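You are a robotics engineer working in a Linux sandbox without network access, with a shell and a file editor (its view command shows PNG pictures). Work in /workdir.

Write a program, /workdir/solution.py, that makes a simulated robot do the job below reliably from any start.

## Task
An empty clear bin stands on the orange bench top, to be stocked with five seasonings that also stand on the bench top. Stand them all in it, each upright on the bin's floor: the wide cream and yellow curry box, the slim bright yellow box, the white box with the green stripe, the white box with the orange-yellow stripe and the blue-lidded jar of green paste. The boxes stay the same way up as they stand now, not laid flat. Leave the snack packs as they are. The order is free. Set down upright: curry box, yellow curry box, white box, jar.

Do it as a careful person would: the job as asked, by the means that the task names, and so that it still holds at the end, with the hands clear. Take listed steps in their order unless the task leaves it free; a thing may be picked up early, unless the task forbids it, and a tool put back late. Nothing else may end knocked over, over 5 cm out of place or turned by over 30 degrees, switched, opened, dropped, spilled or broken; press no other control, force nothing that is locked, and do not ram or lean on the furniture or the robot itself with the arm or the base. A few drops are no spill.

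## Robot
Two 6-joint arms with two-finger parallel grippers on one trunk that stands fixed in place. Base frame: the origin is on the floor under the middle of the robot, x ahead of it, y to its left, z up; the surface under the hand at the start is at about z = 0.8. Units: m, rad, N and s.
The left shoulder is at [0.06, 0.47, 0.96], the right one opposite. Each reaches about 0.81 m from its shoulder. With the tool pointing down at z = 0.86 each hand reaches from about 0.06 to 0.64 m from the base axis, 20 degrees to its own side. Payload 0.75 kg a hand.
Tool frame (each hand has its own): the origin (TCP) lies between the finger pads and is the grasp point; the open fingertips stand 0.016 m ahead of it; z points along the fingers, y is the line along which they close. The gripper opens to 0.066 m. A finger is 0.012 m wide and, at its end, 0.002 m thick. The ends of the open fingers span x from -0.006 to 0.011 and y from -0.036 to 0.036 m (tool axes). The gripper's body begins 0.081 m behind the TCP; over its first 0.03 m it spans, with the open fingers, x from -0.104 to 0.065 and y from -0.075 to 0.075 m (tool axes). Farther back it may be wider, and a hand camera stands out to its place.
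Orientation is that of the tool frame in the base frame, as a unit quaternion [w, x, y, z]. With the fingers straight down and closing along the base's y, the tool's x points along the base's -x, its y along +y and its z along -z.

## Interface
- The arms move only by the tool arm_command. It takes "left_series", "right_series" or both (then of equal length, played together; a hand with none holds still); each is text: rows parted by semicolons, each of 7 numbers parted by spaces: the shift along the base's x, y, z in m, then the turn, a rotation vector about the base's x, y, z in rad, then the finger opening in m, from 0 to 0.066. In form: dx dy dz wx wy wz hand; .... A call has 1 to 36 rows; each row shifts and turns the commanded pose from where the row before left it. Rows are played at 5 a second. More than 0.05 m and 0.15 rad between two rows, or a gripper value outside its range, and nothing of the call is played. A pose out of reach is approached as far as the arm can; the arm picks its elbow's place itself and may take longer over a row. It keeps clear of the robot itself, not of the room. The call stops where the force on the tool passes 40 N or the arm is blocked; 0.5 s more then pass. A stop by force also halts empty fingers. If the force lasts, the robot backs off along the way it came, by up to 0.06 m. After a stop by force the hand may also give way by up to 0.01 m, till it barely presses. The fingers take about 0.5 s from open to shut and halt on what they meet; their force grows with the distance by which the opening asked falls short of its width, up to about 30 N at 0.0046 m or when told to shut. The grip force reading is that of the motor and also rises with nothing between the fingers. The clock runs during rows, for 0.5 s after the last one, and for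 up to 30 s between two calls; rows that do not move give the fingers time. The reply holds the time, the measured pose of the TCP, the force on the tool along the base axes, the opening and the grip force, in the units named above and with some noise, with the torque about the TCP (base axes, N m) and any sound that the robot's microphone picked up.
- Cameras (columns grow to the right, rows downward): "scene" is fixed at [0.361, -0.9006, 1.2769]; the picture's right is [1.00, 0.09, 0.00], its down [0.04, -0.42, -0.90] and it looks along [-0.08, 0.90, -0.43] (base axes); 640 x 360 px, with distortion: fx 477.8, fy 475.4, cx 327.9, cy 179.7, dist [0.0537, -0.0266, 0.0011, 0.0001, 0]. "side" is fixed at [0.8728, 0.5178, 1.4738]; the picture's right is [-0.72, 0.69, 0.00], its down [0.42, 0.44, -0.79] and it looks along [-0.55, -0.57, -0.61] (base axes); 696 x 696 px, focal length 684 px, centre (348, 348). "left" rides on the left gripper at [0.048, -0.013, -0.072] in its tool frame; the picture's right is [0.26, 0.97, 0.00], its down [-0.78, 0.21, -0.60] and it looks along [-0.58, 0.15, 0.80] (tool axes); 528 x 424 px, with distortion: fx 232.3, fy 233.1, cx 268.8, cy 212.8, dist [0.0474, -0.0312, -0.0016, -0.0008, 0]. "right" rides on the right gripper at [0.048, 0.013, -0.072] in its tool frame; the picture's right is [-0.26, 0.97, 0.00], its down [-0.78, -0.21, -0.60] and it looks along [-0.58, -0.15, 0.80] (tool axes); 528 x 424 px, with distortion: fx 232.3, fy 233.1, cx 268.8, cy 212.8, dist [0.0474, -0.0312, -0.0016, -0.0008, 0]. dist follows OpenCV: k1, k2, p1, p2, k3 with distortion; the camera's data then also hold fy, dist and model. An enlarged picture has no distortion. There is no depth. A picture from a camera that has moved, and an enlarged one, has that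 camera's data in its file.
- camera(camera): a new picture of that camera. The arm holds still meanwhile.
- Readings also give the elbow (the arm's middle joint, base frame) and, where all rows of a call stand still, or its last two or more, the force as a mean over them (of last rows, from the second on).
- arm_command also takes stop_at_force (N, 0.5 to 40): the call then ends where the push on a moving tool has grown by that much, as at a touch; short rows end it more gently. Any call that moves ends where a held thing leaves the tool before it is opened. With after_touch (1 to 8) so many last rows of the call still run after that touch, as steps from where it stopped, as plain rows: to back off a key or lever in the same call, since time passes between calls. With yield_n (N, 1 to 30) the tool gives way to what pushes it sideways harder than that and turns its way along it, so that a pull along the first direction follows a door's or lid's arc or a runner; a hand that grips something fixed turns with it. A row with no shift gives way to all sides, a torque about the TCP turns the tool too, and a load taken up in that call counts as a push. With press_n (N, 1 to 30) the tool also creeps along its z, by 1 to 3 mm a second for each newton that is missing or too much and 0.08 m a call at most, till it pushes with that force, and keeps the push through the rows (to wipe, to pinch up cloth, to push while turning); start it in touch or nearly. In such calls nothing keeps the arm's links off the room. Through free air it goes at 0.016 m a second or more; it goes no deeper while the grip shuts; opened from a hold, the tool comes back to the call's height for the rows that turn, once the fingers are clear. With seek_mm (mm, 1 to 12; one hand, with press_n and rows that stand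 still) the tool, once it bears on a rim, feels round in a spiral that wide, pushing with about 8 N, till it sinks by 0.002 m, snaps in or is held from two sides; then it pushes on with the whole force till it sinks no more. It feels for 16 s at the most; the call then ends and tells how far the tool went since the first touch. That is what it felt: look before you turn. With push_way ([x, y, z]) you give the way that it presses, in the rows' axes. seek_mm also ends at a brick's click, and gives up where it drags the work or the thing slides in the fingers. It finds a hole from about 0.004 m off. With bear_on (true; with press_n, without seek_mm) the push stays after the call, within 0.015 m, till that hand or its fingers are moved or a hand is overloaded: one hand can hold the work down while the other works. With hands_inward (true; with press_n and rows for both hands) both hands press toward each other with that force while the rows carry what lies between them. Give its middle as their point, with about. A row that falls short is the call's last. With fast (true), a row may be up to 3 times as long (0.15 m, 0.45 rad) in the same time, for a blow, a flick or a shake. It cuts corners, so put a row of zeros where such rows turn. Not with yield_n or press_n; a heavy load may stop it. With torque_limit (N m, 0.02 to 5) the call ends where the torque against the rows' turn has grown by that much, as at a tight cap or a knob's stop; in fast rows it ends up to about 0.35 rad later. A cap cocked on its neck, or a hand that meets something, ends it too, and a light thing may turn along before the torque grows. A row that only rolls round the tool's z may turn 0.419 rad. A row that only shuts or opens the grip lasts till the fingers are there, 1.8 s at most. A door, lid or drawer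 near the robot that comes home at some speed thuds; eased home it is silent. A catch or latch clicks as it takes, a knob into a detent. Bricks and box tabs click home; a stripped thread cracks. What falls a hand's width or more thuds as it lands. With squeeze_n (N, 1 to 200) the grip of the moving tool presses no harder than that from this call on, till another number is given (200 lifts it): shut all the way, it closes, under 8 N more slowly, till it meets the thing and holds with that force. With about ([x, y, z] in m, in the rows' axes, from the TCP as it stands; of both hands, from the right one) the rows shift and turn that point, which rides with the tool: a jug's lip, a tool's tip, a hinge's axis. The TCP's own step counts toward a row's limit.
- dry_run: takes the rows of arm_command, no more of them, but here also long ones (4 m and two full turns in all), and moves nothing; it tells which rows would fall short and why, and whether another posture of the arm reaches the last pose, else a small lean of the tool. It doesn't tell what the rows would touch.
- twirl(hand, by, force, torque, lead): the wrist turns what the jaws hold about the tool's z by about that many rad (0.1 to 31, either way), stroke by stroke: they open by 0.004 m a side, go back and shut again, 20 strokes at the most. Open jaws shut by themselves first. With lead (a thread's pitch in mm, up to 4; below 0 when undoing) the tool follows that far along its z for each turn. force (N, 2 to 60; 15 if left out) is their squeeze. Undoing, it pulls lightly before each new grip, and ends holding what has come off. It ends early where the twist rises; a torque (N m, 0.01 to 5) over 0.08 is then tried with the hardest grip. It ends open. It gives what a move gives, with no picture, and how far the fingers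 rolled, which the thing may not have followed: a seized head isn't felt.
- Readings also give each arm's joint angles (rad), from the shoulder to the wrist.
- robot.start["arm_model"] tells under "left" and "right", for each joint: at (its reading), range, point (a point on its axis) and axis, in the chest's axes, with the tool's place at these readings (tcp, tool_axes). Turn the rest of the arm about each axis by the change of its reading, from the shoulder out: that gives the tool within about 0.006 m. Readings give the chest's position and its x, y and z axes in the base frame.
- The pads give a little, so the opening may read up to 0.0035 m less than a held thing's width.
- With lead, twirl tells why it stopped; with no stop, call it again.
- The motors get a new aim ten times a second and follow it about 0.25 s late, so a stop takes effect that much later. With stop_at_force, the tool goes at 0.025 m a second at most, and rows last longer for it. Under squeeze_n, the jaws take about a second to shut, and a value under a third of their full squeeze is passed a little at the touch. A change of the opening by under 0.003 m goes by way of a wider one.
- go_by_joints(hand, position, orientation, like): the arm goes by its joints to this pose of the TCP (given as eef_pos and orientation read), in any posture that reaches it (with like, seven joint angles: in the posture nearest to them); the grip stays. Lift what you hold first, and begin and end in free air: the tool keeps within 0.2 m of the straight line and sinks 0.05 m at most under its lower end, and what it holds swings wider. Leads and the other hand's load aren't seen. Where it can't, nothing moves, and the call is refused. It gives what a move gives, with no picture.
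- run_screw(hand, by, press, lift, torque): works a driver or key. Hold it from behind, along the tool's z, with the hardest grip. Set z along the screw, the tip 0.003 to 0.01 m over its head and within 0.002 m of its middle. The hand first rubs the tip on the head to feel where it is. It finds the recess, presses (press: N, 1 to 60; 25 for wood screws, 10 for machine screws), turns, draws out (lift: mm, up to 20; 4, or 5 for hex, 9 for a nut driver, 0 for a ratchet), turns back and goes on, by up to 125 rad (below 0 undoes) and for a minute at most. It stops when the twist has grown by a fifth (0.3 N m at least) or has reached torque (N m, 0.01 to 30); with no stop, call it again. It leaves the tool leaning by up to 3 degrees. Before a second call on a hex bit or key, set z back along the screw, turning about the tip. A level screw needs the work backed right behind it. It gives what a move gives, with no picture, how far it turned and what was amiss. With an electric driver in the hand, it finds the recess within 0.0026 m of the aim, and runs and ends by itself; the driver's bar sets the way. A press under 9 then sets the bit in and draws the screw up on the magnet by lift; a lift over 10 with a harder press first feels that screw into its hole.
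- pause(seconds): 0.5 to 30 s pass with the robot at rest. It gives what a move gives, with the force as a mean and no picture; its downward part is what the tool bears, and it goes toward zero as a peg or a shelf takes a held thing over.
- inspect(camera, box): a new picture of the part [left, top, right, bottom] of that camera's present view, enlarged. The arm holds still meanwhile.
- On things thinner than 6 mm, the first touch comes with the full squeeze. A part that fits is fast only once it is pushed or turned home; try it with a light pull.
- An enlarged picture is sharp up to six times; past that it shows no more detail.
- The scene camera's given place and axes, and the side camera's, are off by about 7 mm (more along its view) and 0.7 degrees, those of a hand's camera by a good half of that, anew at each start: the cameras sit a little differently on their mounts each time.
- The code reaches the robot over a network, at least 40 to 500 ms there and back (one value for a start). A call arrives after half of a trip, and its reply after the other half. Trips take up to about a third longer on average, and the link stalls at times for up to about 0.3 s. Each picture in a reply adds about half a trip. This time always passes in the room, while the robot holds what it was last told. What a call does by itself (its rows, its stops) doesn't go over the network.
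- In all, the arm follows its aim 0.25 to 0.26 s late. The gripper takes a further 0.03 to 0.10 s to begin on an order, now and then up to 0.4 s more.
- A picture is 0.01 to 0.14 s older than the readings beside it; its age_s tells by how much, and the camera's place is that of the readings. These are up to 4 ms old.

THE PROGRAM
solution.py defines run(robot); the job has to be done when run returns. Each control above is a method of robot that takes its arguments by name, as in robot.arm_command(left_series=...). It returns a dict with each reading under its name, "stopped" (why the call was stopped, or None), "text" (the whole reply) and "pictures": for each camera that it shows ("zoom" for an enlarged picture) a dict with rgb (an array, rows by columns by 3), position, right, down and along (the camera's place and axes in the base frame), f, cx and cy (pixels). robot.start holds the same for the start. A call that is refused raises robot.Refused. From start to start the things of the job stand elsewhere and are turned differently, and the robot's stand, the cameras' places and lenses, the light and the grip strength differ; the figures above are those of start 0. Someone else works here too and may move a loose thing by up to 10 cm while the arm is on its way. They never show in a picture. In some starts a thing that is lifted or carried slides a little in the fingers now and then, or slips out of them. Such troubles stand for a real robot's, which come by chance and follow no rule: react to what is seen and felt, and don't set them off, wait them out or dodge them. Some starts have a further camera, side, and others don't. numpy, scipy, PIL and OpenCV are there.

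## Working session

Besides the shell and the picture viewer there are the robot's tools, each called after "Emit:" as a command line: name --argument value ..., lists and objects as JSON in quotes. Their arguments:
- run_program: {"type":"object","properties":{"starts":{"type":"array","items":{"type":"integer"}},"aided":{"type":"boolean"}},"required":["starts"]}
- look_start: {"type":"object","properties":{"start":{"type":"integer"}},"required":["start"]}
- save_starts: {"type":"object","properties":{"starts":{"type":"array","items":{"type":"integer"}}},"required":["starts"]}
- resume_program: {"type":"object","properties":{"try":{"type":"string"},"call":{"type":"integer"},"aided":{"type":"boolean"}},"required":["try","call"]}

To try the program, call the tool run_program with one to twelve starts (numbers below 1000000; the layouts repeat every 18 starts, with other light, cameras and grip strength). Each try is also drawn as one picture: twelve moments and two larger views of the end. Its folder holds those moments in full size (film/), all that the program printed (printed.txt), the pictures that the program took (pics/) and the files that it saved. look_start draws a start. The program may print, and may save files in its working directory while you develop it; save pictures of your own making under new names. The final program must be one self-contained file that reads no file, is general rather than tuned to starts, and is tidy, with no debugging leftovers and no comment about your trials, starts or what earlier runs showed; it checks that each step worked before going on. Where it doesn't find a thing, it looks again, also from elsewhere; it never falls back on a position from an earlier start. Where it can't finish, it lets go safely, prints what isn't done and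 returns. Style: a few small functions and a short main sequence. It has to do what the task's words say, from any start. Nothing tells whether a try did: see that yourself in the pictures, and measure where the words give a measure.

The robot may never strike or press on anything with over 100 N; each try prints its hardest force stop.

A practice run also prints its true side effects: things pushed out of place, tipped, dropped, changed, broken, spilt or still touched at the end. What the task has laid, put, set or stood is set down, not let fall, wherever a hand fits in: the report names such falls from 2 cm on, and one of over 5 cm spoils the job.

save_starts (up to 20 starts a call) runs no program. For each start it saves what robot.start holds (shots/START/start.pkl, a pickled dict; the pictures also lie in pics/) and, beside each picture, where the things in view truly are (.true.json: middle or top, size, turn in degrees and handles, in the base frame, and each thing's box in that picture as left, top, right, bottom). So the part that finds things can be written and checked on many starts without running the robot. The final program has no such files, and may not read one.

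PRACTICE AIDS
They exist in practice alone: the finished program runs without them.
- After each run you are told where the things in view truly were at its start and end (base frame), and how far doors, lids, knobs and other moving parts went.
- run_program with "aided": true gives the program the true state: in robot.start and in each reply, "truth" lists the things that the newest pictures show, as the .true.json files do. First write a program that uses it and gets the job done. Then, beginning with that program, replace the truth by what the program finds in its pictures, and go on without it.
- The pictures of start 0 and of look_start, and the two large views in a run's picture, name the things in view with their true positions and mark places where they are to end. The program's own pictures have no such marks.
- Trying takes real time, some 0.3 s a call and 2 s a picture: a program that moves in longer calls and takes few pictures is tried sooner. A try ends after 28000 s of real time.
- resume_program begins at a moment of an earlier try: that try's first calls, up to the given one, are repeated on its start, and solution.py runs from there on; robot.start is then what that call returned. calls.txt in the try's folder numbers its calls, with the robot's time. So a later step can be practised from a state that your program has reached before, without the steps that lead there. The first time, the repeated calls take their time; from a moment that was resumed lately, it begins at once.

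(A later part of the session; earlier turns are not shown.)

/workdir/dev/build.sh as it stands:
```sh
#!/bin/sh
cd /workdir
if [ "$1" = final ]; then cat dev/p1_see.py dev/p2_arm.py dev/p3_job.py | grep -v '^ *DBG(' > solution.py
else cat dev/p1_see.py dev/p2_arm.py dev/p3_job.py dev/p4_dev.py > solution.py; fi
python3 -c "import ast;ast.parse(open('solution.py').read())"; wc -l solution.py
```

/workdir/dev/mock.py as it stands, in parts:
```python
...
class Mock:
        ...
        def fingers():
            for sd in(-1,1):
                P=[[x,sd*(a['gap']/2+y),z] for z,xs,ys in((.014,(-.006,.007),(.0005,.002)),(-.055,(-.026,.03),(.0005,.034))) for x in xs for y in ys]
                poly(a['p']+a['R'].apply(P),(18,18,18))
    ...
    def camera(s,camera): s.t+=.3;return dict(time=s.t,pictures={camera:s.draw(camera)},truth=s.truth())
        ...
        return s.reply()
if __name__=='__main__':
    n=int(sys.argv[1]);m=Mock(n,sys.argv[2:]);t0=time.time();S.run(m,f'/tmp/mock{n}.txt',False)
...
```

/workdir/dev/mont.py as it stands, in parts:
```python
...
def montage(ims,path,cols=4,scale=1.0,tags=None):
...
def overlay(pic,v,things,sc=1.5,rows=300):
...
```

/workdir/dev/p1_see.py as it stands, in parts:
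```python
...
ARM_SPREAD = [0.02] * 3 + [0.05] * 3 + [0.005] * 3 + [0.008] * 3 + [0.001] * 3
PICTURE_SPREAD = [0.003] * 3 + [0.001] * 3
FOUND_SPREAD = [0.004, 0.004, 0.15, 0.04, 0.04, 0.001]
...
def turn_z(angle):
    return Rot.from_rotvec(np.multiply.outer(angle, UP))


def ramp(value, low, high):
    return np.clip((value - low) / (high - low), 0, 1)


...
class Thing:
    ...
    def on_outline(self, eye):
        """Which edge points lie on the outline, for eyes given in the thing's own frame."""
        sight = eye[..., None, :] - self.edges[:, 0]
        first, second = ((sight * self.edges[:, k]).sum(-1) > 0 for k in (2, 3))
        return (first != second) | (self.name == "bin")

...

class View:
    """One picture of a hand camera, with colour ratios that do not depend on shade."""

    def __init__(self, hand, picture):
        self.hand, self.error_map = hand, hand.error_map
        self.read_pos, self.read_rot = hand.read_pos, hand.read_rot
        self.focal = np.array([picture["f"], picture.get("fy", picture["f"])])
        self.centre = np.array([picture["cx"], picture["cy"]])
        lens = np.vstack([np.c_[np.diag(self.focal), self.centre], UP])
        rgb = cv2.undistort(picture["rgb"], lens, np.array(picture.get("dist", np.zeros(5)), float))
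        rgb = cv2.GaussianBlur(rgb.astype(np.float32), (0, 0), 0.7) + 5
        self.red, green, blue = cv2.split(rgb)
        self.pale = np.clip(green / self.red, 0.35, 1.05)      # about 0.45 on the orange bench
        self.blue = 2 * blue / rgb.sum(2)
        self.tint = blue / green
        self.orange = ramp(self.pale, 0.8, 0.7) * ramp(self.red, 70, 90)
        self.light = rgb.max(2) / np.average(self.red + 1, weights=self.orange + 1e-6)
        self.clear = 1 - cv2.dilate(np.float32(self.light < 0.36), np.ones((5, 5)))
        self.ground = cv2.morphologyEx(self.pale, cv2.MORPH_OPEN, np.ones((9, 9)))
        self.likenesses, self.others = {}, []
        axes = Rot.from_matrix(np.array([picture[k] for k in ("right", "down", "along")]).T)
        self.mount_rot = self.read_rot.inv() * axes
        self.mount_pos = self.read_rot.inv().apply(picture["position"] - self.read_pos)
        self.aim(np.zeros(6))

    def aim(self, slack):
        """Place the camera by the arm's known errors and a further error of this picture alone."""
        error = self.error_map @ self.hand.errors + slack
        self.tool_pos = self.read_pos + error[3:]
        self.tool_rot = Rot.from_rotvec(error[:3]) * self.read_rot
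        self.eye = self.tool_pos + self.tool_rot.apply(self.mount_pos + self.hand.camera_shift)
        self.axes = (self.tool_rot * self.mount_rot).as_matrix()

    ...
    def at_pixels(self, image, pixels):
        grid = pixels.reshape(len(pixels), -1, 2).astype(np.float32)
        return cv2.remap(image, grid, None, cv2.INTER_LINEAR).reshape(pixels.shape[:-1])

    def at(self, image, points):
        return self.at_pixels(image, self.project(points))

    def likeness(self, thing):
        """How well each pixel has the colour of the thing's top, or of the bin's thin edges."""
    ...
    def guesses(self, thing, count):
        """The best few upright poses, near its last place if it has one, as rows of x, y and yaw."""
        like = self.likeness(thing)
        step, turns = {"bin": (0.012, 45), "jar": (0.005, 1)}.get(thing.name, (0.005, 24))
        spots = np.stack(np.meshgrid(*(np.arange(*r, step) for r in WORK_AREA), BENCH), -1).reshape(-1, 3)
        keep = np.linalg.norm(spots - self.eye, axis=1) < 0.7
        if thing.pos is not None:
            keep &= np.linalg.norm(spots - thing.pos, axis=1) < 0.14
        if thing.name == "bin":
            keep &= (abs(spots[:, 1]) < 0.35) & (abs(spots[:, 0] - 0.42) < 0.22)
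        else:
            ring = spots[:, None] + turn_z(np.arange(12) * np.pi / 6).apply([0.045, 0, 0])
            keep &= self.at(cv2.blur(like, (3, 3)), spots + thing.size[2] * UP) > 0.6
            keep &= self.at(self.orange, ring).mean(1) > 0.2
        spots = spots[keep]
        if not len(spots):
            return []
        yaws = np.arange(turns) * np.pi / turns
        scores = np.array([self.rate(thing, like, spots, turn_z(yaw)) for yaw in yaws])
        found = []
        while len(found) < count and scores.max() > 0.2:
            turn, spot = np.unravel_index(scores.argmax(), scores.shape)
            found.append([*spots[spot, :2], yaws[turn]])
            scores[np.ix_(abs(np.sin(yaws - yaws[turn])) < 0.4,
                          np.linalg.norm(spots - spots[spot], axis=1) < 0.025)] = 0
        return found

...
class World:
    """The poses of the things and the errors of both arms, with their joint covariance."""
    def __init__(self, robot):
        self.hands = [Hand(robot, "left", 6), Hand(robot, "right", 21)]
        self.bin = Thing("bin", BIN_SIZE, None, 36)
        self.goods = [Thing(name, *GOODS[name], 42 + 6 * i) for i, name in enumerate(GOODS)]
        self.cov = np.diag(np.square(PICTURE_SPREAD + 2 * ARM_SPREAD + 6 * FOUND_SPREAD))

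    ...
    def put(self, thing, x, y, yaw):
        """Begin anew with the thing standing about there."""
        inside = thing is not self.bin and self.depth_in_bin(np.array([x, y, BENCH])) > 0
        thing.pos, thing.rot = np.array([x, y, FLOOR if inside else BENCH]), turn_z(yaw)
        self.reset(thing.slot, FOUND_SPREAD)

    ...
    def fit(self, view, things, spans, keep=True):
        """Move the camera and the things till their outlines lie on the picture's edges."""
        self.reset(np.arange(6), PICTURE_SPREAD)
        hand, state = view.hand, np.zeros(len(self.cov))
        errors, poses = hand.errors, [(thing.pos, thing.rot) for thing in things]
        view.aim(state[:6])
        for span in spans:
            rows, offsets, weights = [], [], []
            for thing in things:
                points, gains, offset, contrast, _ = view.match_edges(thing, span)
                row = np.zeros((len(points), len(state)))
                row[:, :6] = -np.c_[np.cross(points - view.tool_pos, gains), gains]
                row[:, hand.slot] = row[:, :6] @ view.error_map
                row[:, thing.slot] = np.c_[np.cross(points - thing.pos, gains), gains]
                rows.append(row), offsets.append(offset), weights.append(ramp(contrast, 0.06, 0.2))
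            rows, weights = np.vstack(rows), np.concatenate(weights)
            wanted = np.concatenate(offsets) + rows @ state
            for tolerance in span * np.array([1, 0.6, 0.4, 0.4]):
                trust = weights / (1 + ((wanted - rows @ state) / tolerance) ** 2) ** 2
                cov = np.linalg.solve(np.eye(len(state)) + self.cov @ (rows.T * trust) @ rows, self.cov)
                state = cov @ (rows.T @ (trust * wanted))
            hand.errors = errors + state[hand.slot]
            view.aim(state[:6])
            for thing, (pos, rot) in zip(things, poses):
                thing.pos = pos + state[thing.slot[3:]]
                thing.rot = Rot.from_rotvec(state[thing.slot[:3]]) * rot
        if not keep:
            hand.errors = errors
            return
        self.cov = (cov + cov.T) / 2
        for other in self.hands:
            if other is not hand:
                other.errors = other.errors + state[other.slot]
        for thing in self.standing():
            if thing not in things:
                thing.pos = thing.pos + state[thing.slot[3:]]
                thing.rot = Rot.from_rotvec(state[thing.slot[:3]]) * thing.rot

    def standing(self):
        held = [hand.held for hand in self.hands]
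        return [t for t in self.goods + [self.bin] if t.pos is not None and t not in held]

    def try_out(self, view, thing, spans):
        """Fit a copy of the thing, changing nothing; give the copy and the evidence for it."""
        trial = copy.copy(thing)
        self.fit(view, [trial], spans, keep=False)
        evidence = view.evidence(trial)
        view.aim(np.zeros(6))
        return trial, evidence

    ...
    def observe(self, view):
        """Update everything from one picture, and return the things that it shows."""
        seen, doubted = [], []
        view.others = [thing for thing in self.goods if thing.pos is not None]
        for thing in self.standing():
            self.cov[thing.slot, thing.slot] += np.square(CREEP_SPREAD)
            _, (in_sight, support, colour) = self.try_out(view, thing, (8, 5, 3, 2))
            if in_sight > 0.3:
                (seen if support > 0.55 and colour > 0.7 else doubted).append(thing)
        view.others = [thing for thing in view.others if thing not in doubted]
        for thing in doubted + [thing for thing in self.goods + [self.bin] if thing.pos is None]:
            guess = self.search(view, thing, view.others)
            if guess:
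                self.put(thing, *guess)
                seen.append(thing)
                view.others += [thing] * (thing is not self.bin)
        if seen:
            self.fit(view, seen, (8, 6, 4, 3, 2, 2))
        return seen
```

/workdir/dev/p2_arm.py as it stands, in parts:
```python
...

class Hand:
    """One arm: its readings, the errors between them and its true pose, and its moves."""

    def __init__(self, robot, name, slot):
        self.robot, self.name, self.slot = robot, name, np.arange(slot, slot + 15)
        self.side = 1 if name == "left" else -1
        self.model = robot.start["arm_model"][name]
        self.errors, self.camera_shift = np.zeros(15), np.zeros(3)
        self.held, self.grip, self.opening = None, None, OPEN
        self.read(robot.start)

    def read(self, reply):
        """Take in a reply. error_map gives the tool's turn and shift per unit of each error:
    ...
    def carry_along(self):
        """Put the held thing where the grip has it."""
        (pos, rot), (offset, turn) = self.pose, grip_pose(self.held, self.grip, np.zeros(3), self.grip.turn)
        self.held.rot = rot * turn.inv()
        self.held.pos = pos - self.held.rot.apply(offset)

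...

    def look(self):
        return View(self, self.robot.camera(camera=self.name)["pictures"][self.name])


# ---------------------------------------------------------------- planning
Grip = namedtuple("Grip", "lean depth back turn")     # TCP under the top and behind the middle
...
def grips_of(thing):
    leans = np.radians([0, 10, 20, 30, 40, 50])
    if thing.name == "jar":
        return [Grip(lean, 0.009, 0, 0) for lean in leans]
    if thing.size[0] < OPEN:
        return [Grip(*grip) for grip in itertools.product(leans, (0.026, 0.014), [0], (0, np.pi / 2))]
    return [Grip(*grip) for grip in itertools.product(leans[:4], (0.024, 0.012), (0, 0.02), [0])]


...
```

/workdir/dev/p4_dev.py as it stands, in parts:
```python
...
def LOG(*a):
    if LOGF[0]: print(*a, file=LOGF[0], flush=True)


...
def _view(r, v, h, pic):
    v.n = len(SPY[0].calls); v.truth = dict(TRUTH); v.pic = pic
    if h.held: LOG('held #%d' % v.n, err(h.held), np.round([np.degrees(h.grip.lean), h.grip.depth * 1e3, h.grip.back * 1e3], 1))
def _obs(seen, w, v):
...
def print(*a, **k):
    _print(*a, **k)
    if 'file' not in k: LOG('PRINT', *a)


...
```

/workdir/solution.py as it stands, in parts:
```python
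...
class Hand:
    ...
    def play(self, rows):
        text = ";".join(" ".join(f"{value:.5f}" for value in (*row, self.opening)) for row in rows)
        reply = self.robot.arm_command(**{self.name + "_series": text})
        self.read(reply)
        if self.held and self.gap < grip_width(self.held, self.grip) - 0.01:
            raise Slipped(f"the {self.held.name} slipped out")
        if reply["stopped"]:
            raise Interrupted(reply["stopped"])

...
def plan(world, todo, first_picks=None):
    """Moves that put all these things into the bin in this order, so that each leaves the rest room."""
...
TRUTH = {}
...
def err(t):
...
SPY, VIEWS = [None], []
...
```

```bash
cd /workdir; python3 - <<'EOF'
s=open('dev/p1_see.py').read()
s=s.replace('''        if thing.name == "jar":
            return self.blue
        return 0.5 * self.likeness(thing) if thing is self.hand.held else self.pale
''','''        return self.blue if thing.name == "jar" else self.pale
''')
s=s.replace('''        self.red, green, blue = cv2.split(rgb)
''','''        self.red, green, blue = cv2.split(rgb)
        self.colour = np.dstack([np.log(green / self.red), np.log(blue / green), 0.25 * np.log(green)])
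''')
s=s.replace('''        return cv2.remap(image, grid, None, cv2.INTER_LINEAR).reshape(pixels.shape[:-1])
''','''        found = cv2.remap(image, grid, None, cv2.INTER_LINEAR, borderMode=cv2.BORDER_CONSTANT)
        return found.reshape(pixels.shape[:-1] + image.shape[2:])
''')
open('dev/p1_see.py','w').write(s)
EOF
cat > dev/inhand.py <<'EOF'
def measure_grip(view, thing, grip):
    """The grip as the picture shows it: a thing may have slid or tipped between the fingers."""
    best = np.array(grip[:3])
    grid = np.array(list(itertools.product(np.linspace(-1, 1, 9), np.linspace(-1, 1, 11), np.linspace(-1, 1, 7))))
    inward = -(thing.edges[:, 2] + thing.edges[:, 3])
    for scale, margin in ((1, 0.002), (0.35, 0.001), (0.12, 0.0006)):
        trials = best + scale * grid * [0.2, 0.015, 0.008]
        turns = tool_rot(grip.turn, trials[:, 0])
        offsets = turn_z(grip.turn).apply(np.c_[-trials[:, 2], 0 * trials[:, 2], thing.size[2] - trials[:, 1]])
        axes = (view.tool_rot * turns.inv()).as_matrix()
        outline = thing.on_outline(offsets + turns.apply(view.mount_pos + view.hand.camera_shift))
        inner, outer = (view.tool_pos + np.einsum("tij,tnj->tni", axes, thing.edges[:, 0] + side * margin * inward - offsets[:, None])
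                        for side in (1, -1))
        whole = view.at(view.whole, inner) * view.at(view.whole, outer) * outline
        step = np.linalg.norm(view.at(view.colour, inner) - view.at(view.colour, outer), axis=-1)
        scores = (ramp(step, 0.05, 0.4) * view.at(view.own(thing), inner) * whole).sum(1) / (whole.sum(1) + 3)
        scores -= 0.03 * np.square((trials - grip[:3]) / [0.2, 0.015, 0.008]).sum(1)
        best = trials[scores.argmax()]
    return Grip(*best, grip.turn), scores.max()
EOF
cat > dev/test_hand.py <<'EOF'
import os;os.environ['OMP_NUM_THREADS']=os.environ['OPENBLAS_NUM_THREADS']='1'
import sys;sys.path.insert(0,'dev')
import pickle,time,types,re
exec(open('dev/p1_see.py').read()+open('dev/p2_arm.py').read())
def tool_rot(heading, lean):
    return turn_z(heading) * Rot.from_rotvec(np.multiply.outer(np.pi - lean, [0, 1, 0]))
exec(open('dev/inhand.py').read())
from mont import *
def own(v,t):
    if t.name=='jar': return np.float32(ramp(v.blue,.75,.9))
    lo,hi=t.tint
    return np.float32(ramp(v.pale,.62,.8)*ramp(v.light,.12,.22))
View.own=own
ims=[];tags=[]
for d in sys.argv[1].split(','):
    st,C=pickle.load(open(f'runs/{d}/log.pkl','rb'));txt=open(f'runs/{d}/log.txt').read()
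    W=World(types.SimpleNamespace(start=st));H={h.name:h for h in W.hands}
    for h,m in zip(W.hands,re.findall(r'shift \[(.*)\]',txt)): h.camera_shift=np.array(m.split(),float)/1e3
    last=None;line=''
    for m in re.finditer(r'held #(\d+) (..)\(([-\d,]+)( T\d+)?\) \[(.*)\]',txt):
        n=int(m[1]);cam=C[n-1][1]['camera'];h=H[cam];r=[c[2] for c in C[:n] if 'left_eef_pos' in c[2]][-1];h.read(r)
        t=[t for t in W.goods if t.name[:2]==m[2]][0];g=np.array(m[5].split(),float)
        pic=C[n-1][2]['pictures'][cam];v=View(h,pic);v.whole=np.float32(cv2.erode(np.float32(v.red>5.5),np.ones((7,7))))
        e=np.array(m[3].split(','),float)
        if last!=m[2]: grip=Grip(np.radians(g[0]),g[1]/1e3,g[2]/1e3,np.pi/2*(m[2]=='sl' and h.gap>.036));g0=grip;line+='\n '+m[2]+str(g.astype(int))
        last=m[2];t0=time.time();grip,sc=measure_grip(v,t,grip)
        line+=' #%d(%d,%.1f,%.1f|%.2f|z%d%s)'%(n,round(np.degrees(grip.lean-g0.lean)),(g0.depth-grip.depth)*1e3,(grip.back-g0.back)*1e3,sc,e[2],(m[4] or '').strip())
        if str(n) in sys.argv[2:]:
            h.held,h.grip=t,grip;h.carry_along();h.held=None;ims.append(overlay(pic,v,[t],1,424));tags.append(f'{d} {n}')
    print(d,'%.2fs'%(time.time()-t0),line)
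if ims: montage(ims,'dev/m.png',4,.75,tags)
EOF
python3 dev/test_hand.py 007_start1,007_start2,007_start3,007_start6
```

```text
007_start1 0.10s 
 cu[20 12 20] #56(1,-3.0,1.4|0.57|z-2) #61(1,-5.0,1.1|0.64|z-3) #64(1,-2.3,1.4|0.66|z-2T4) #70(1,-2.1,-0.1|0.45|z1) #75(0,-3.0,0.8|0.47|z-2)
 fi[ 0 24  0] #97(-2,1.8,1.1|0.47|z0) #102(-4,0.1,0.8|0.42|z-1) #106(-2,4.9,-0.3|0.85|z4) #114(-3,4.9,-0.9|0.49|z4) #123(0,6.0,-1.6|0.29|z3)
 se[ 0 24  0] #143(2,2.8,-1.0|0.30|z-2) #148(1,1.7,-6.1|0.28|z-2) #152(0,4.0,-4.4|0.32|z-3) #158(1,1.6,-6.0|0.27|z-2) #162(-2,0.7,-4.3|0.27|z-2)
 sl[30 26  0] #188(-4,1.4,4.2|0.69|z1) #193(-4,1.0,4.7|0.78|z-1T4) #198(-6,2.1,4.1|0.82|z3T6) #213(-5,5.1,3.0|0.76|z7) #222(-4,4.7,2.4|0.71|z6)
 ja[0 9 0] #240(0,0.9,0.8|0.70|z-1) #245(-2,-0.5,1.5|0.75|z-2) #249(-3,1.6,1.7|0.63|z-1T2) #258(-4,1.1,1.5|0.61|z-1) #261(-3,1.6,1.7|0.63|z0)
007_start2 0.10s 
 cu[10 24  0] #35(-1,-2.3,0.8|0.61|z-1) #40(-1,-3.0,-0.2|0.67|z-1) #44(1,-4.8,1.4|0.60|z-2T5) #50(1,-3.6,0.9|0.60|z-2) #54(0,-2.4,0.1|0.56|z-2)
 fi[ 0 24  0] #77(-1,-0.2,0.6|0.53|z-1) #82(-1,-0.5,0.2|0.43|z-2) #86(0,0.5,-0.8|0.55|z-2T5) #92(-2,0.3,-0.8|0.39|z-1) #95(1,0.7,-0.9|0.47|z-2)
 se[ 0 24  0] #115(0,5.8,0.0|0.65|z0) #120(0,5.2,0.0|0.68|z0) #123(0,6.1,0.6|0.66|z1) #129(0,6.5,-0.0|0.69|z1) #132(1,6.0,-0.3|0.69|z0)
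 sl[20 14  0] #152(-8,0.2,0.2|0.74|z-1) #157(-8,-0.2,0.3|0.71|z-1T3) #160(-7,-0.7,-0.8|0.78|z0) #166(-8,0.0,-0.9|0.68|z0) #174(-7,-1.1,-2.1|0.64|z0)
 ja[40  9  0] #210(8,1.1,0.9|0.50|z-2) #215(-8,0.0,-6.3|0.48|z1T7) #220(-8,0.0,-5.2|0.62|z1T12) #228(-10,1.8,-3.9|0.61|z1T7) #237(-5,0.7,-5.8|0.62|z1T6)
007_start3 0.23s 
 cu[30 24 20] #40(5,-6.5,0.5|0.54|z2) #45(3,-11.6,1.4|0.76|z4T8) #48(1,-12.2,0.5|0.67|z8T7) #54(6,4.3,2.2|0.45|z8T7) #64(0,3.6,1.3|0.45|z4) #69(-1,1.8,-0.9|0.63|z5) #71(1,2.3,0.1|0.66|z5) #78(0,3.7,0.9|0.50|z5) #88(0,3.3,0.1|0.58|z4)
 fi[ 0 24  0] #108(-3,1.0,1.8|0.52|z-1) #113(-2,0.7,0.8|0.53|z-1) #116(-2,3.7,1.1|0.81|z2) #122(-2,3.7,0.8|0.51|z2) #130(-2,3.4,0.8|0.51|z0)
 se[ 0 24  0] #148(-3,2.3,1.0|0.64|z-3) #153(-3,9.0,1.9|0.45|z4) #156(3,12.9,1.0|0.74|z13T2) #162(0,12.6,1.9|0.67|z13) #167(-2,10.3,1.6|0.48|z8) #172(3,9.6,0.4|0.49|z9) #174(-1,8.9,0.8|0.64|z8T2) #180(-9,5.2,2.2|0.33|z10T2)
007_start6 0.14s 
 cu[20 12  0] #37(-2,2.8,3.0|0.31|z0) #42(-1,5.5,3.9|0.55|z4) #45(-1,7.0,5.0|0.40|z4T10) #55(-2,6.4,4.4|0.40|z2) #64(-1,6.9,4.1|0.36|z2)
 fi[ 0 24  0] #87(0,0.5,1.4|0.72|z0) #92(1,-0.0,-1.8|0.75|z1) #96(-2,-9.0,1.9|0.42|z-4T7) #102(-1,1.3,1.3|0.51|z-3) #106(0,0.6,1.0|0.57|z-3)
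 se[ 0 12  0] #125(-1,4.2,1.8|0.35|z-3) #130(-1,7.6,-1.1|0.39|z2) #133(1,6.6,-0.2|0.48|z4) #139(-1,5.2,0.1|0.75|z3) #149(-1,4.9,0.1|0.48|z2) #154(4,4.2,-0.9|0.50|z2) #156(1,6.5,-2.7|0.45|z2) #162(-1,5.5,0.3|0.49|z3) #172(-1,4.1,0.6|0.54|z2)
 sl[30 14  0] #193(-4,-0.9,0.2|0.83|z0) #198(-4,-1.1,-0.3|0.85|z0) #201(-4,-0.8,-0.3|0.86|z-2T4) #209(-8,-0.0,-0.2|0.75|z-2) #212(-1,-0.7,0.8|0.72|z-1)
 ja[30  9  0] #239(0,-1.8,-1.1|0.55|z0) #244(-3,-1.8,-0.5|0.48|z0) #248(-6,-0.2,1.8|0.50|z-3T8) #258(-3,-1.2,-1.7|0.56|z-3) #262(-2,-1.6,-1.7|0.59|z-3)
```

```bash
cd /workdir; python3 dev/test_hand.py 007_start2,007_start3 35 115 152 210 215 40 48 54 156 180 44 108 >/dev/null
```

```text
(no output)
```

View /workdir/dev/m.png

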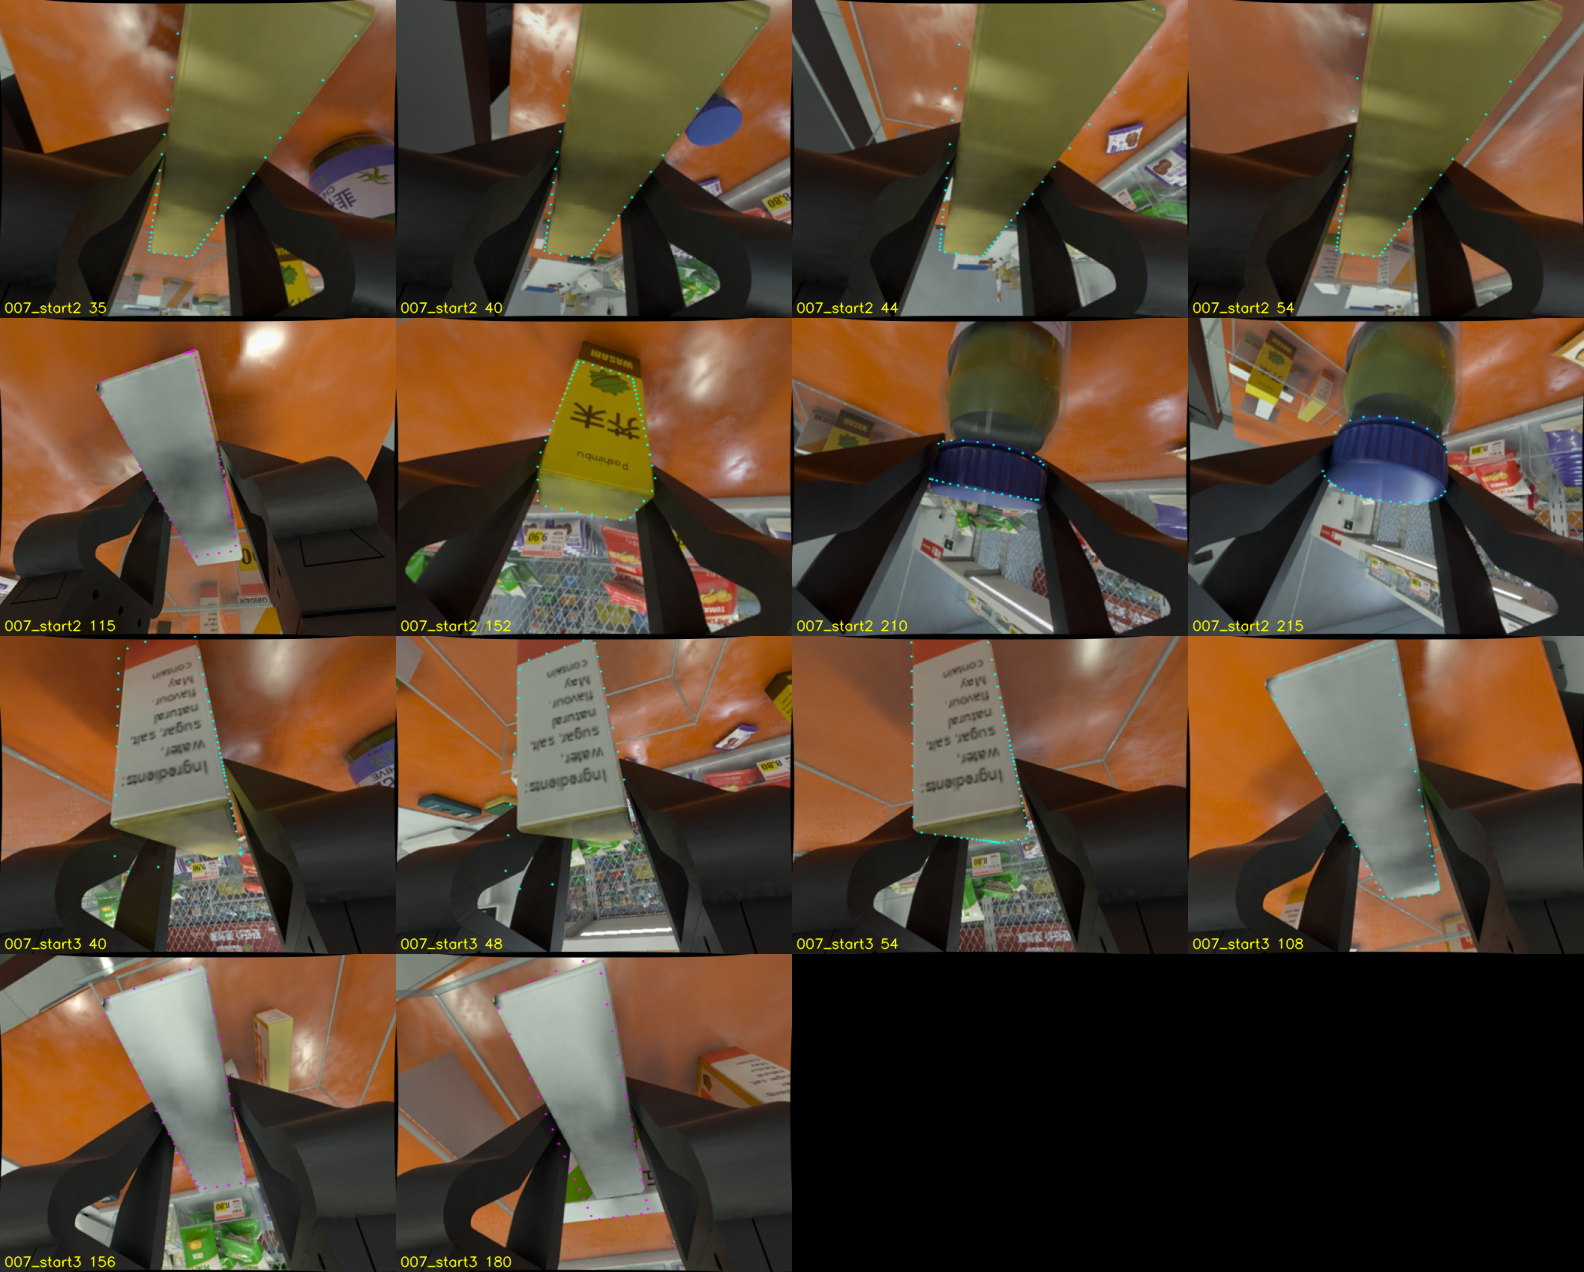

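```bash
cd /workdir; python3 - <<'EOF'
s=open('dev/p1_see.py').read()
s=s.replace('''        self.colour = np.dstack([np.log(green / self.red), np.log(blue / green), 0.25 * np.log(green)])
''','')
s=s.replace('''        found = cv2.remap(image, grid, None, cv2.INTER_LINEAR, borderMode=cv2.BORDER_CONSTANT)
        return found.reshape(pixels.shape[:-1] + image.shape[2:])
''','''        return cv2.remap(image, grid, None, cv2.INTER_LINEAR).reshape(pixels.shape[:-1])
''')
open('dev/p1_see.py','w').write(s)
EOF
cat > dev/replay.py <<'EOF'
"""Replays the pictures of a logged run through the present perception code."""
import os;os.environ['OMP_NUM_THREADS']=os.environ['OPENBLAS_NUM_THREADS']='1'
import sys;sys.path[:0]=['/workdir','/workdir/dev']
import pickle,re,types,copy,numpy as np,cv2
import solution as S
from mont import *
cv2.setNumThreads(1)
def replay(d,hook=None,upto=10**9,pre=None):
    st,C=pickle.load(open(f'/workdir/runs/{d}/log.pkl','rb'));txt=open(f'/workdir/runs/{d}/log.txt').read()
    W=S.World(types.SimpleNamespace(start=st));H={h.name:h for h in W.hands};S.SPY[0]=types.SimpleNamespace(calls=[]);S.TRUTH.clear()
    for h,m in zip(W.hands,re.findall(r'shift (.*)',txt)):
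        if m!='None': h.camera_shift=np.array(m.strip('[]').split(),float)/1e3
    done=0;plan=None
    def advance(n):
        nonlocal done
        for nm,k,r in C[done:n]:
            S.TRUTH.update({t['name']:t for t in r.get('truth') or [] if 'centre' in t})
            if nm=='arm_command': H['left' if 'left_series' in k else 'right'].read(r)
        done=max(done,n)
    last=0
    for l in txt.split('\n'):
        if m:=re.match(r'  #(\d+)',l): last=int(m[1])
        elif m:=re.match(r'plan (..) (.) l(\d+) d(\d+) b(\d+) t(\d+)',l): plan=m
        elif l=='== set_down':
            advance(last);h=H['left' if plan[2]=='l' else 'right'];h.held=[t for t in W.goods if t.name[:2]==plan[1]][0]
            h.grip=S.Grip(np.radians(int(plan[3])),int(plan[4])/1e3,int(plan[5])/1e3,np.radians(int(plan[6])));h.carry_along()
        elif l=='== let_go' or 'slipped' in l:
            advance(last)
            for h in W.hands:
                if t:=h.held:
                    h.held=None;W.put(t,*t.pos[:2],t.yaw)
                    if 'slipped' in l: t.pos=None
        elif m:=re.match(r'see #(\d+)',l):
            n=int(m[1])
            if n>upto: break
            advance(n);cam=C[n-1][1]['camera'];pic=C[n-1][2]['pictures'][cam];v=S.View(H[cam],pic);v.n=n
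            if pre: pre(W,v)
            seen=W.observe(v)
            if hook: hook(W,v,seen)
    return W
if __name__=='__main__':
    d=sys.argv[1];ns=[int(a) for a in sys.argv[2:]];ims=[]
    def hook(W,v,seen):
        if not ns or v.n in ns: print(v.n,v.hand.name[0],' '.join(S.err(t) for t in seen))
        if v.n in ns: ims.append(overlay(v.pic,v,seen,1,424))
    def pre(W,v):
        S.DBG=(lambda *a:print('   ',*a) if a[5]>.45 else None) if v.n in ns else (lambda *a:None)
        if v.n in ns:
            v.others=[t for t in W.goods if t.pos is not None]
            print('  ev',*['%s%s'%(t.name[:2],np.round(W.try_out(v,t,(8,5,3,2))[1],2)) for t in W.standing()])
    replay(d,hook,max(ns) if ns else 10**9,pre)
    if ims: montage(ims,'/workdir/dev/m.png',3,1,ns)
EOF
dev/build.sh; cat > dev/t1.py <<'EOF'
from replay import *
rng=np.random.default_rng(0)
for d in sys.argv[1:]:
    out=[]
    def pre(W,v):
        if not v.hand.held or v.tool_pos[2]<.97: return
        v.others=[t for t in W.goods if t.pos is not None]
        e=W.try_out(v,W.bin,(8,5,3,2))[1];f=[]
        for a in np.arange(8)*np.pi/4+.3:
            b=copy.copy(W.bin);b.pos=b.pos+.04*np.array([np.cos(a),np.sin(a),0]);f.append(W.try_out(v,b,(8,5,3,2))[1][1])
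        out.append('%s %.2f/%.2f(%.2f)'%(v.hand.held.name[:2],e[0],e[1],max(f)))
    replay(d,pre=pre);print(d,*out,flush=True)
EOF
python3 dev/t1.py 005_start0 007_start1 007_start2 007_start3 & python3 dev/t1.py 007_start4 007_start5 007_start6; wait
```

```text
941 solution.py
007_start4 cu 0.15/1.00(0.13) fi 0.24/0.77(0.21) se 0.18/0.66(0.08) sl 0.28/0.61(0.13) ja 0.00/0.00(0.00) ja 0.00/0.00(0.00)
005_start0 cu 0.23/0.66(0.58) fi 0.29/0.45(0.38) se 0.22/0.92(0.89) sl 0.26/0.98(0.61) ja 0.00/0.00(0.00)
007_start5 cu 0.35/0.79(0.28) fi 0.18/0.74(0.23) se 0.12/0.86(0.14) sl 0.17/0.70(0.25) ja 0.00/0.00(0.00)
007_start6 cu 0.26/0.93(0.31) fi 0.21/0.76(0.37) se 0.07/1.00(0.41) se 0.09/1.00(0.50) sl 0.21/0.76(0.44) ja 0.09/0.50(0.31)
007_start1 cu 0.23/0.78(0.22) fi 0.00/0.00(0.00) se 0.10/1.00(1.00) sl 0.11/0.90(0.29) ja 0.15/0.41(0.24)
007_start2 cu 0.11/1.00(0.45) fi 0.27/0.70(0.68) se 0.29/0.78(0.66) sl 0.24/0.98(0.92) ja 0.00/0.00(0.00)
007_start3 cu 0.30/0.83(0.37) cu 0.32/0.84(0.33) fi 0.11/0.79(0.00) se 0.15/1.00(0.00) se 0.11/1.00(0.03)
```

```bash
cd /workdir; cat > dev/outl.py <<'EOF'
import sys,re,numpy as np
for d in sys.argv[1:]:
    out=[];hist=[]
    for l in open(f'runs/{d}/log.txt'):
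        if l.startswith('see'):
            E=[(m[1],np.array((m[2]+',0').split(','),float)[:4],m[3]) for m in re.finditer(r'(\w\w)\(([-\d,]+)( T\d+)?\)',l)]
            hist=(hist+[e[1][:2] for e in E])[-8:]
            for n,e,T in E:
                if np.linalg.norm(e[:2]-np.median(hist,0))>11 or abs(e[3])>4 or abs(e[2])>4 or T: out.append(l.split()[1]+l.split()[2]+n+str(e.astype(int).tolist()).replace(' ','')+(T or ''))
    print(d,*out)
EOF
python3 dev/outl.py 005_start0 007_start{1,2,3,4,5,6}
python3 - <<'EOF'
s=open('dev/p1_see.py').read()
s=s.replace('''class View:
    """One picture of a hand camera, with colour ratios that do not depend on shade."""
''','''class Mount:
    """What carries a camera: its pose as it is read, and the errors between that and the true one."""

    def __init__(self, robot, name, slot):
        self.robot, self.name, self.slot = robot, name, np.array(slot)
        self.read_pos, self.read_rot = np.array(robot.start["pictures"][name]["position"]), Rot.identity()
        self.errors, self.error_map, self.camera_shift = np.zeros(len(slot)), np.eye(6), np.zeros(3)

    def look(self):
        return View(self, self.robot.camera(camera=self.name)["pictures"][self.name])


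class View:
    """One picture, with colour ratios that do not depend on shade."""
''')
s=s.replace('''    def __init__(self, hand, picture):
        self.hand, self.error_map = hand, hand.error_map
        self.read_pos, self.read_rot = hand.read_pos, hand.read_rot''','''    def __init__(self, mount, picture):
        self.mount, self.error_map = mount, mount.error_map
        self.read_pos, self.read_rot = mount.read_pos, mount.read_rot''')
s=s.replace("self.hand.errors","self.mount.errors").replace("self.hand.camera_shift","self.mount.camera_shift")
s=s.replace("keep = np.linalg.norm(spots - self.eye, axis=1) < 0.7","keep = np.linalg.norm(spots - self.eye, axis=1) < 0.003 * self.focal[0]")
s=s.replace('''[Hand(robot, "left", 6), Hand(robot, "right", 21)]
''','''[Hand(robot, "left", range(6, 21)), Hand(robot, "right", range(21, 36))]
        self.scene = Mount(robot, "scene", range(72, 78))
''')
s=s.replace("+ 6 * FOUND_SPREAD))","+ 6 * FOUND_SPREAD + SCENE_SPREAD))")
s=s.replace("PICTURE_SPREAD = [","SCENE_SPREAD = [0.012] * 3 + [0.008] * 3\nPICTURE_SPREAD = [")
s=s.replace("hand, state = view.hand, np.zeros","mount, state = view.mount, np.zeros").replace("errors, poses = hand.errors,","errors, poses = mount.errors,")
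s=s.replace("row[:, hand.slot]","row[:, mount.slot]").replace("hand.errors = errors + state[hand.slot]","mount.errors = errors + state[mount.slot]").replace("            hand.errors = errors\n","            mount.errors = errors\n")
s=s.replace('''        for other in self.hands:
            if other is not hand:''','''        for other in self.hands + [self.scene]:
            if other is not mount:''')
s=s.replace('''        for thing in self.standing():
            self.cov[thing.slot, thing.slot] +=''','''        things = [self.bin] if view.mount is self.scene else self.goods + [self.bin]
        for thing in [thing for thing in self.standing() if thing in things]:
            self.cov[thing.slot, thing.slot] +=''').replace("[thing for thing in self.goods + [self.bin] if thing.pos is None]","[thing for thing in things if thing.pos is None]")
open('dev/p1_see.py','w').write(s)
s=open('dev/p2_arm.py').read()
s=s.replace("class Hand:","class Hand(Mount):").replace('''        self.robot, self.name, self.slot = robot, name, np.arange(slot, slot + 15)
''','''        super().__init__(robot, name, slot)
''').replace('''        self.errors, self.camera_shift = np.zeros(15), np.zeros(3)
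''','').replace('''
    def look(self):
        return View(self, self.robot.camera(camera=self.name)["pictures"][self.name])
''','')
open('dev/p2_arm.py','w').write(s)
s=open('dev/p4_dev.py').read()
s=s.replace("if h.held: LOG","if getattr(h, 'held', None): LOG").replace("v.hand.name","v.mount.name")
open('dev/p4_dev.py','w').write(s)
s=open('dev/replay.py').read()
s=s.replace("v.hand.name","v.mount.name").replace("H={h.name:h for h in W.hands}","H={h.name:h for h in W.hands+[W.scene]}")
open('dev/replay.py','w').write(s)
EOF
dev/build.sh; cat > dev/t2.py <<'EOF'
from replay import *
import json,glob
ims=[];out=[]
for s in map(int,sys.argv[1:]):
    st=pickle.load(open(f'shots/{s}/start.pkl','rb'));S.TRUTH.clear();S.SPY[0]=types.SimpleNamespace(calls=[])
    for f in glob.glob(f'shots/{s}/pics/*.true.json'): S.TRUTH.update({t['name']:t for t in json.load(open(f))['things'] if 'centre' in t})
    W=S.World(types.SimpleNamespace(start=st));v=S.View(W.scene,st['pictures']['scene']);ev=[];S.DBG=lambda *a:ev.append(a[4:6])
    seen=W.observe(v);ev.sort(key=lambda e:-e[1]**2*e[0]**.5)
    print(s,S.err(W.bin),' '.join('%.2f/%.2f'%e for e in ev[:4]));ims.append(overlay(st['pictures']['scene'],v,seen,1,360)[60:,100:560])
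montage(ims[:9],f'dev/m{sys.argv[1]}.png',3,1,sys.argv[1:])
EOF
python3 dev/t2.py $(seq 0 17) > dev/o0.txt & python3 dev/t2.py $(seq 18 35) > dev/o1.txt; wait; paste dev/o0.txt dev/o1.txt
```

```text
005_start0 #31r:fi[-3,14,0,2] #31r:se[0,20,0,1]
007_start1 #6l:sl[3,-11,1,39] #8l:sl[1,3,1,13] #21l:sl[3,6,1,9] #23l:sl[4,6,1,6] #33r:sl[1,6,1,6] #38l:sl[2,6,1,6] #40l:sl[3,6,1,5]
007_start2 #8l:cu[11,0,0,6] #12l:sl[12,7,0,8]
007_start3
007_start4 #6l:sl[39,8,0,3] #6l:ja[14,14,0,0]
007_start5 #7l:sl[32,1,1,3]
007_start6 #18r:fi[5,6,0,2] #18r:se[6,11,0,3]
952 solution.py
0 bi(9,-13,0,0) 0.77/0.78 0.94/0.42 0.94/0.42 0.90/0.36	18 bi(-8,4,0,0) 0.81/0.75 0.75/0.64 0.93/0.43 0.93/0.38
1 bi? 0.65/0.61 0.65/0.61 0.96/0.38 0.93/0.26	19 bi? 0.59/0.68 0.63/0.43 0.77/0.40 0.53/0.34
2 bi(-4,-6,0,0) 0.70/0.77 0.61/0.66 0.59/0.54 0.69/0.45	20 bi(-9,-8,0,0) 0.91/0.91 0.91/0.90 0.91/0.90 0.91/0.89
3 bi(-4,14,0,0) 0.90/0.78 0.91/0.52 0.90/0.48 0.74/0.44	21 bi(4,-1,0,0) 0.72/0.82 0.60/0.61 0.69/0.47 0.77/0.43
4 bi(-11,2,0,1) 0.74/0.74 0.76/0.65 0.62/0.58 0.72/0.51	22 bi(-9,-2,0,0) 0.62/0.83 0.66/0.40 0.61/0.27 0.82/0.18
5 bi(-6,14,0,0) 0.72/0.82 0.72/0.82 0.74/0.55 0.80/0.42	23 bi(-11,5,0,0) 0.97/0.74 0.97/0.74 0.95/0.51 0.92/0.46
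6 bi(1,4,0,0) 0.95/0.75 0.95/0.75 0.93/0.51 0.91/0.36	24 bi(-19,-4,0,0) 0.93/0.75 0.93/0.75 0.93/0.75 0.94/0.55
7 bi? 0.58/0.53 0.68/0.34 0.68/0.31 0.74/0.28	25 bi? 0.52/0.73 0.68/0.41 0.68/0.41 0.72/0.30
8 bi? 0.47/0.63 0.47/0.55 0.82/0.28 0.78/0.28	26 bi? 0.53/0.48 0.71/0.34 0.73/0.32 0.76/0.26
9 bi? 0.55/0.94 0.72/0.58 0.68/0.48 0.75/0.41	27 bi(-9,1,0,-1) 0.64/0.92 0.83/0.63 0.83/0.62 0.73/0.46
10 bi(-10,-11,0,-1) 0.82/0.74 0.82/0.74 0.83/0.51 0.80/0.45	28 bi(-8,-14,0,0) 0.71/0.84 0.71/0.84 0.58/0.65 0.70/0.42
11 bi(-1,2,0,0) 0.82/0.77 0.88/0.55 0.85/0.42 0.78/0.34	29 bi(-1,-10,0,0) 0.90/0.78 0.90/0.78 0.93/0.58 0.94/0.49
12 bi(2,5,0,1) 0.95/0.77 0.94/0.77 0.94/0.75 0.97/0.54	30 bi? 0.68/0.71 0.68/0.71 0.68/0.71 0.68/0.46
13 bi? 0.51/0.72 0.89/0.17 0.94/0.15 0.90/0.13	31 bi? 0.73/0.62 0.87/0.13 0.85/0.13 0.80/0.13
14 bi(-4,-1,0,0) 0.89/0.83 0.82/0.63 0.88/0.50 0.88/0.48	32 bi(-6,-2,0,1) 0.88/0.83 0.88/0.83 0.89/0.59 0.80/0.48
15 bi(5,-2,0,0) 0.86/0.68 0.88/0.62 0.87/0.52 0.87/0.46	33 bi(-9,-12,0,0) 0.68/0.81 0.68/0.81 0.69/0.54 0.66/0.51
16 bi(5,2,0,0) 0.79/0.79 0.78/0.79 0.81/0.48 0.86/0.39	34 bi(7,-7,0,0) 0.78/0.77 0.78/0.77 0.84/0.44 0.78/0.42
17 bi(7,1,0,1) 0.88/0.79 0.91/0.44 0.94/0.35 0.86/0.32	35 bi(-16,4,0,1) 0.66/0.77 0.66/0.77 0.77/0.59 0.77/0.59
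```

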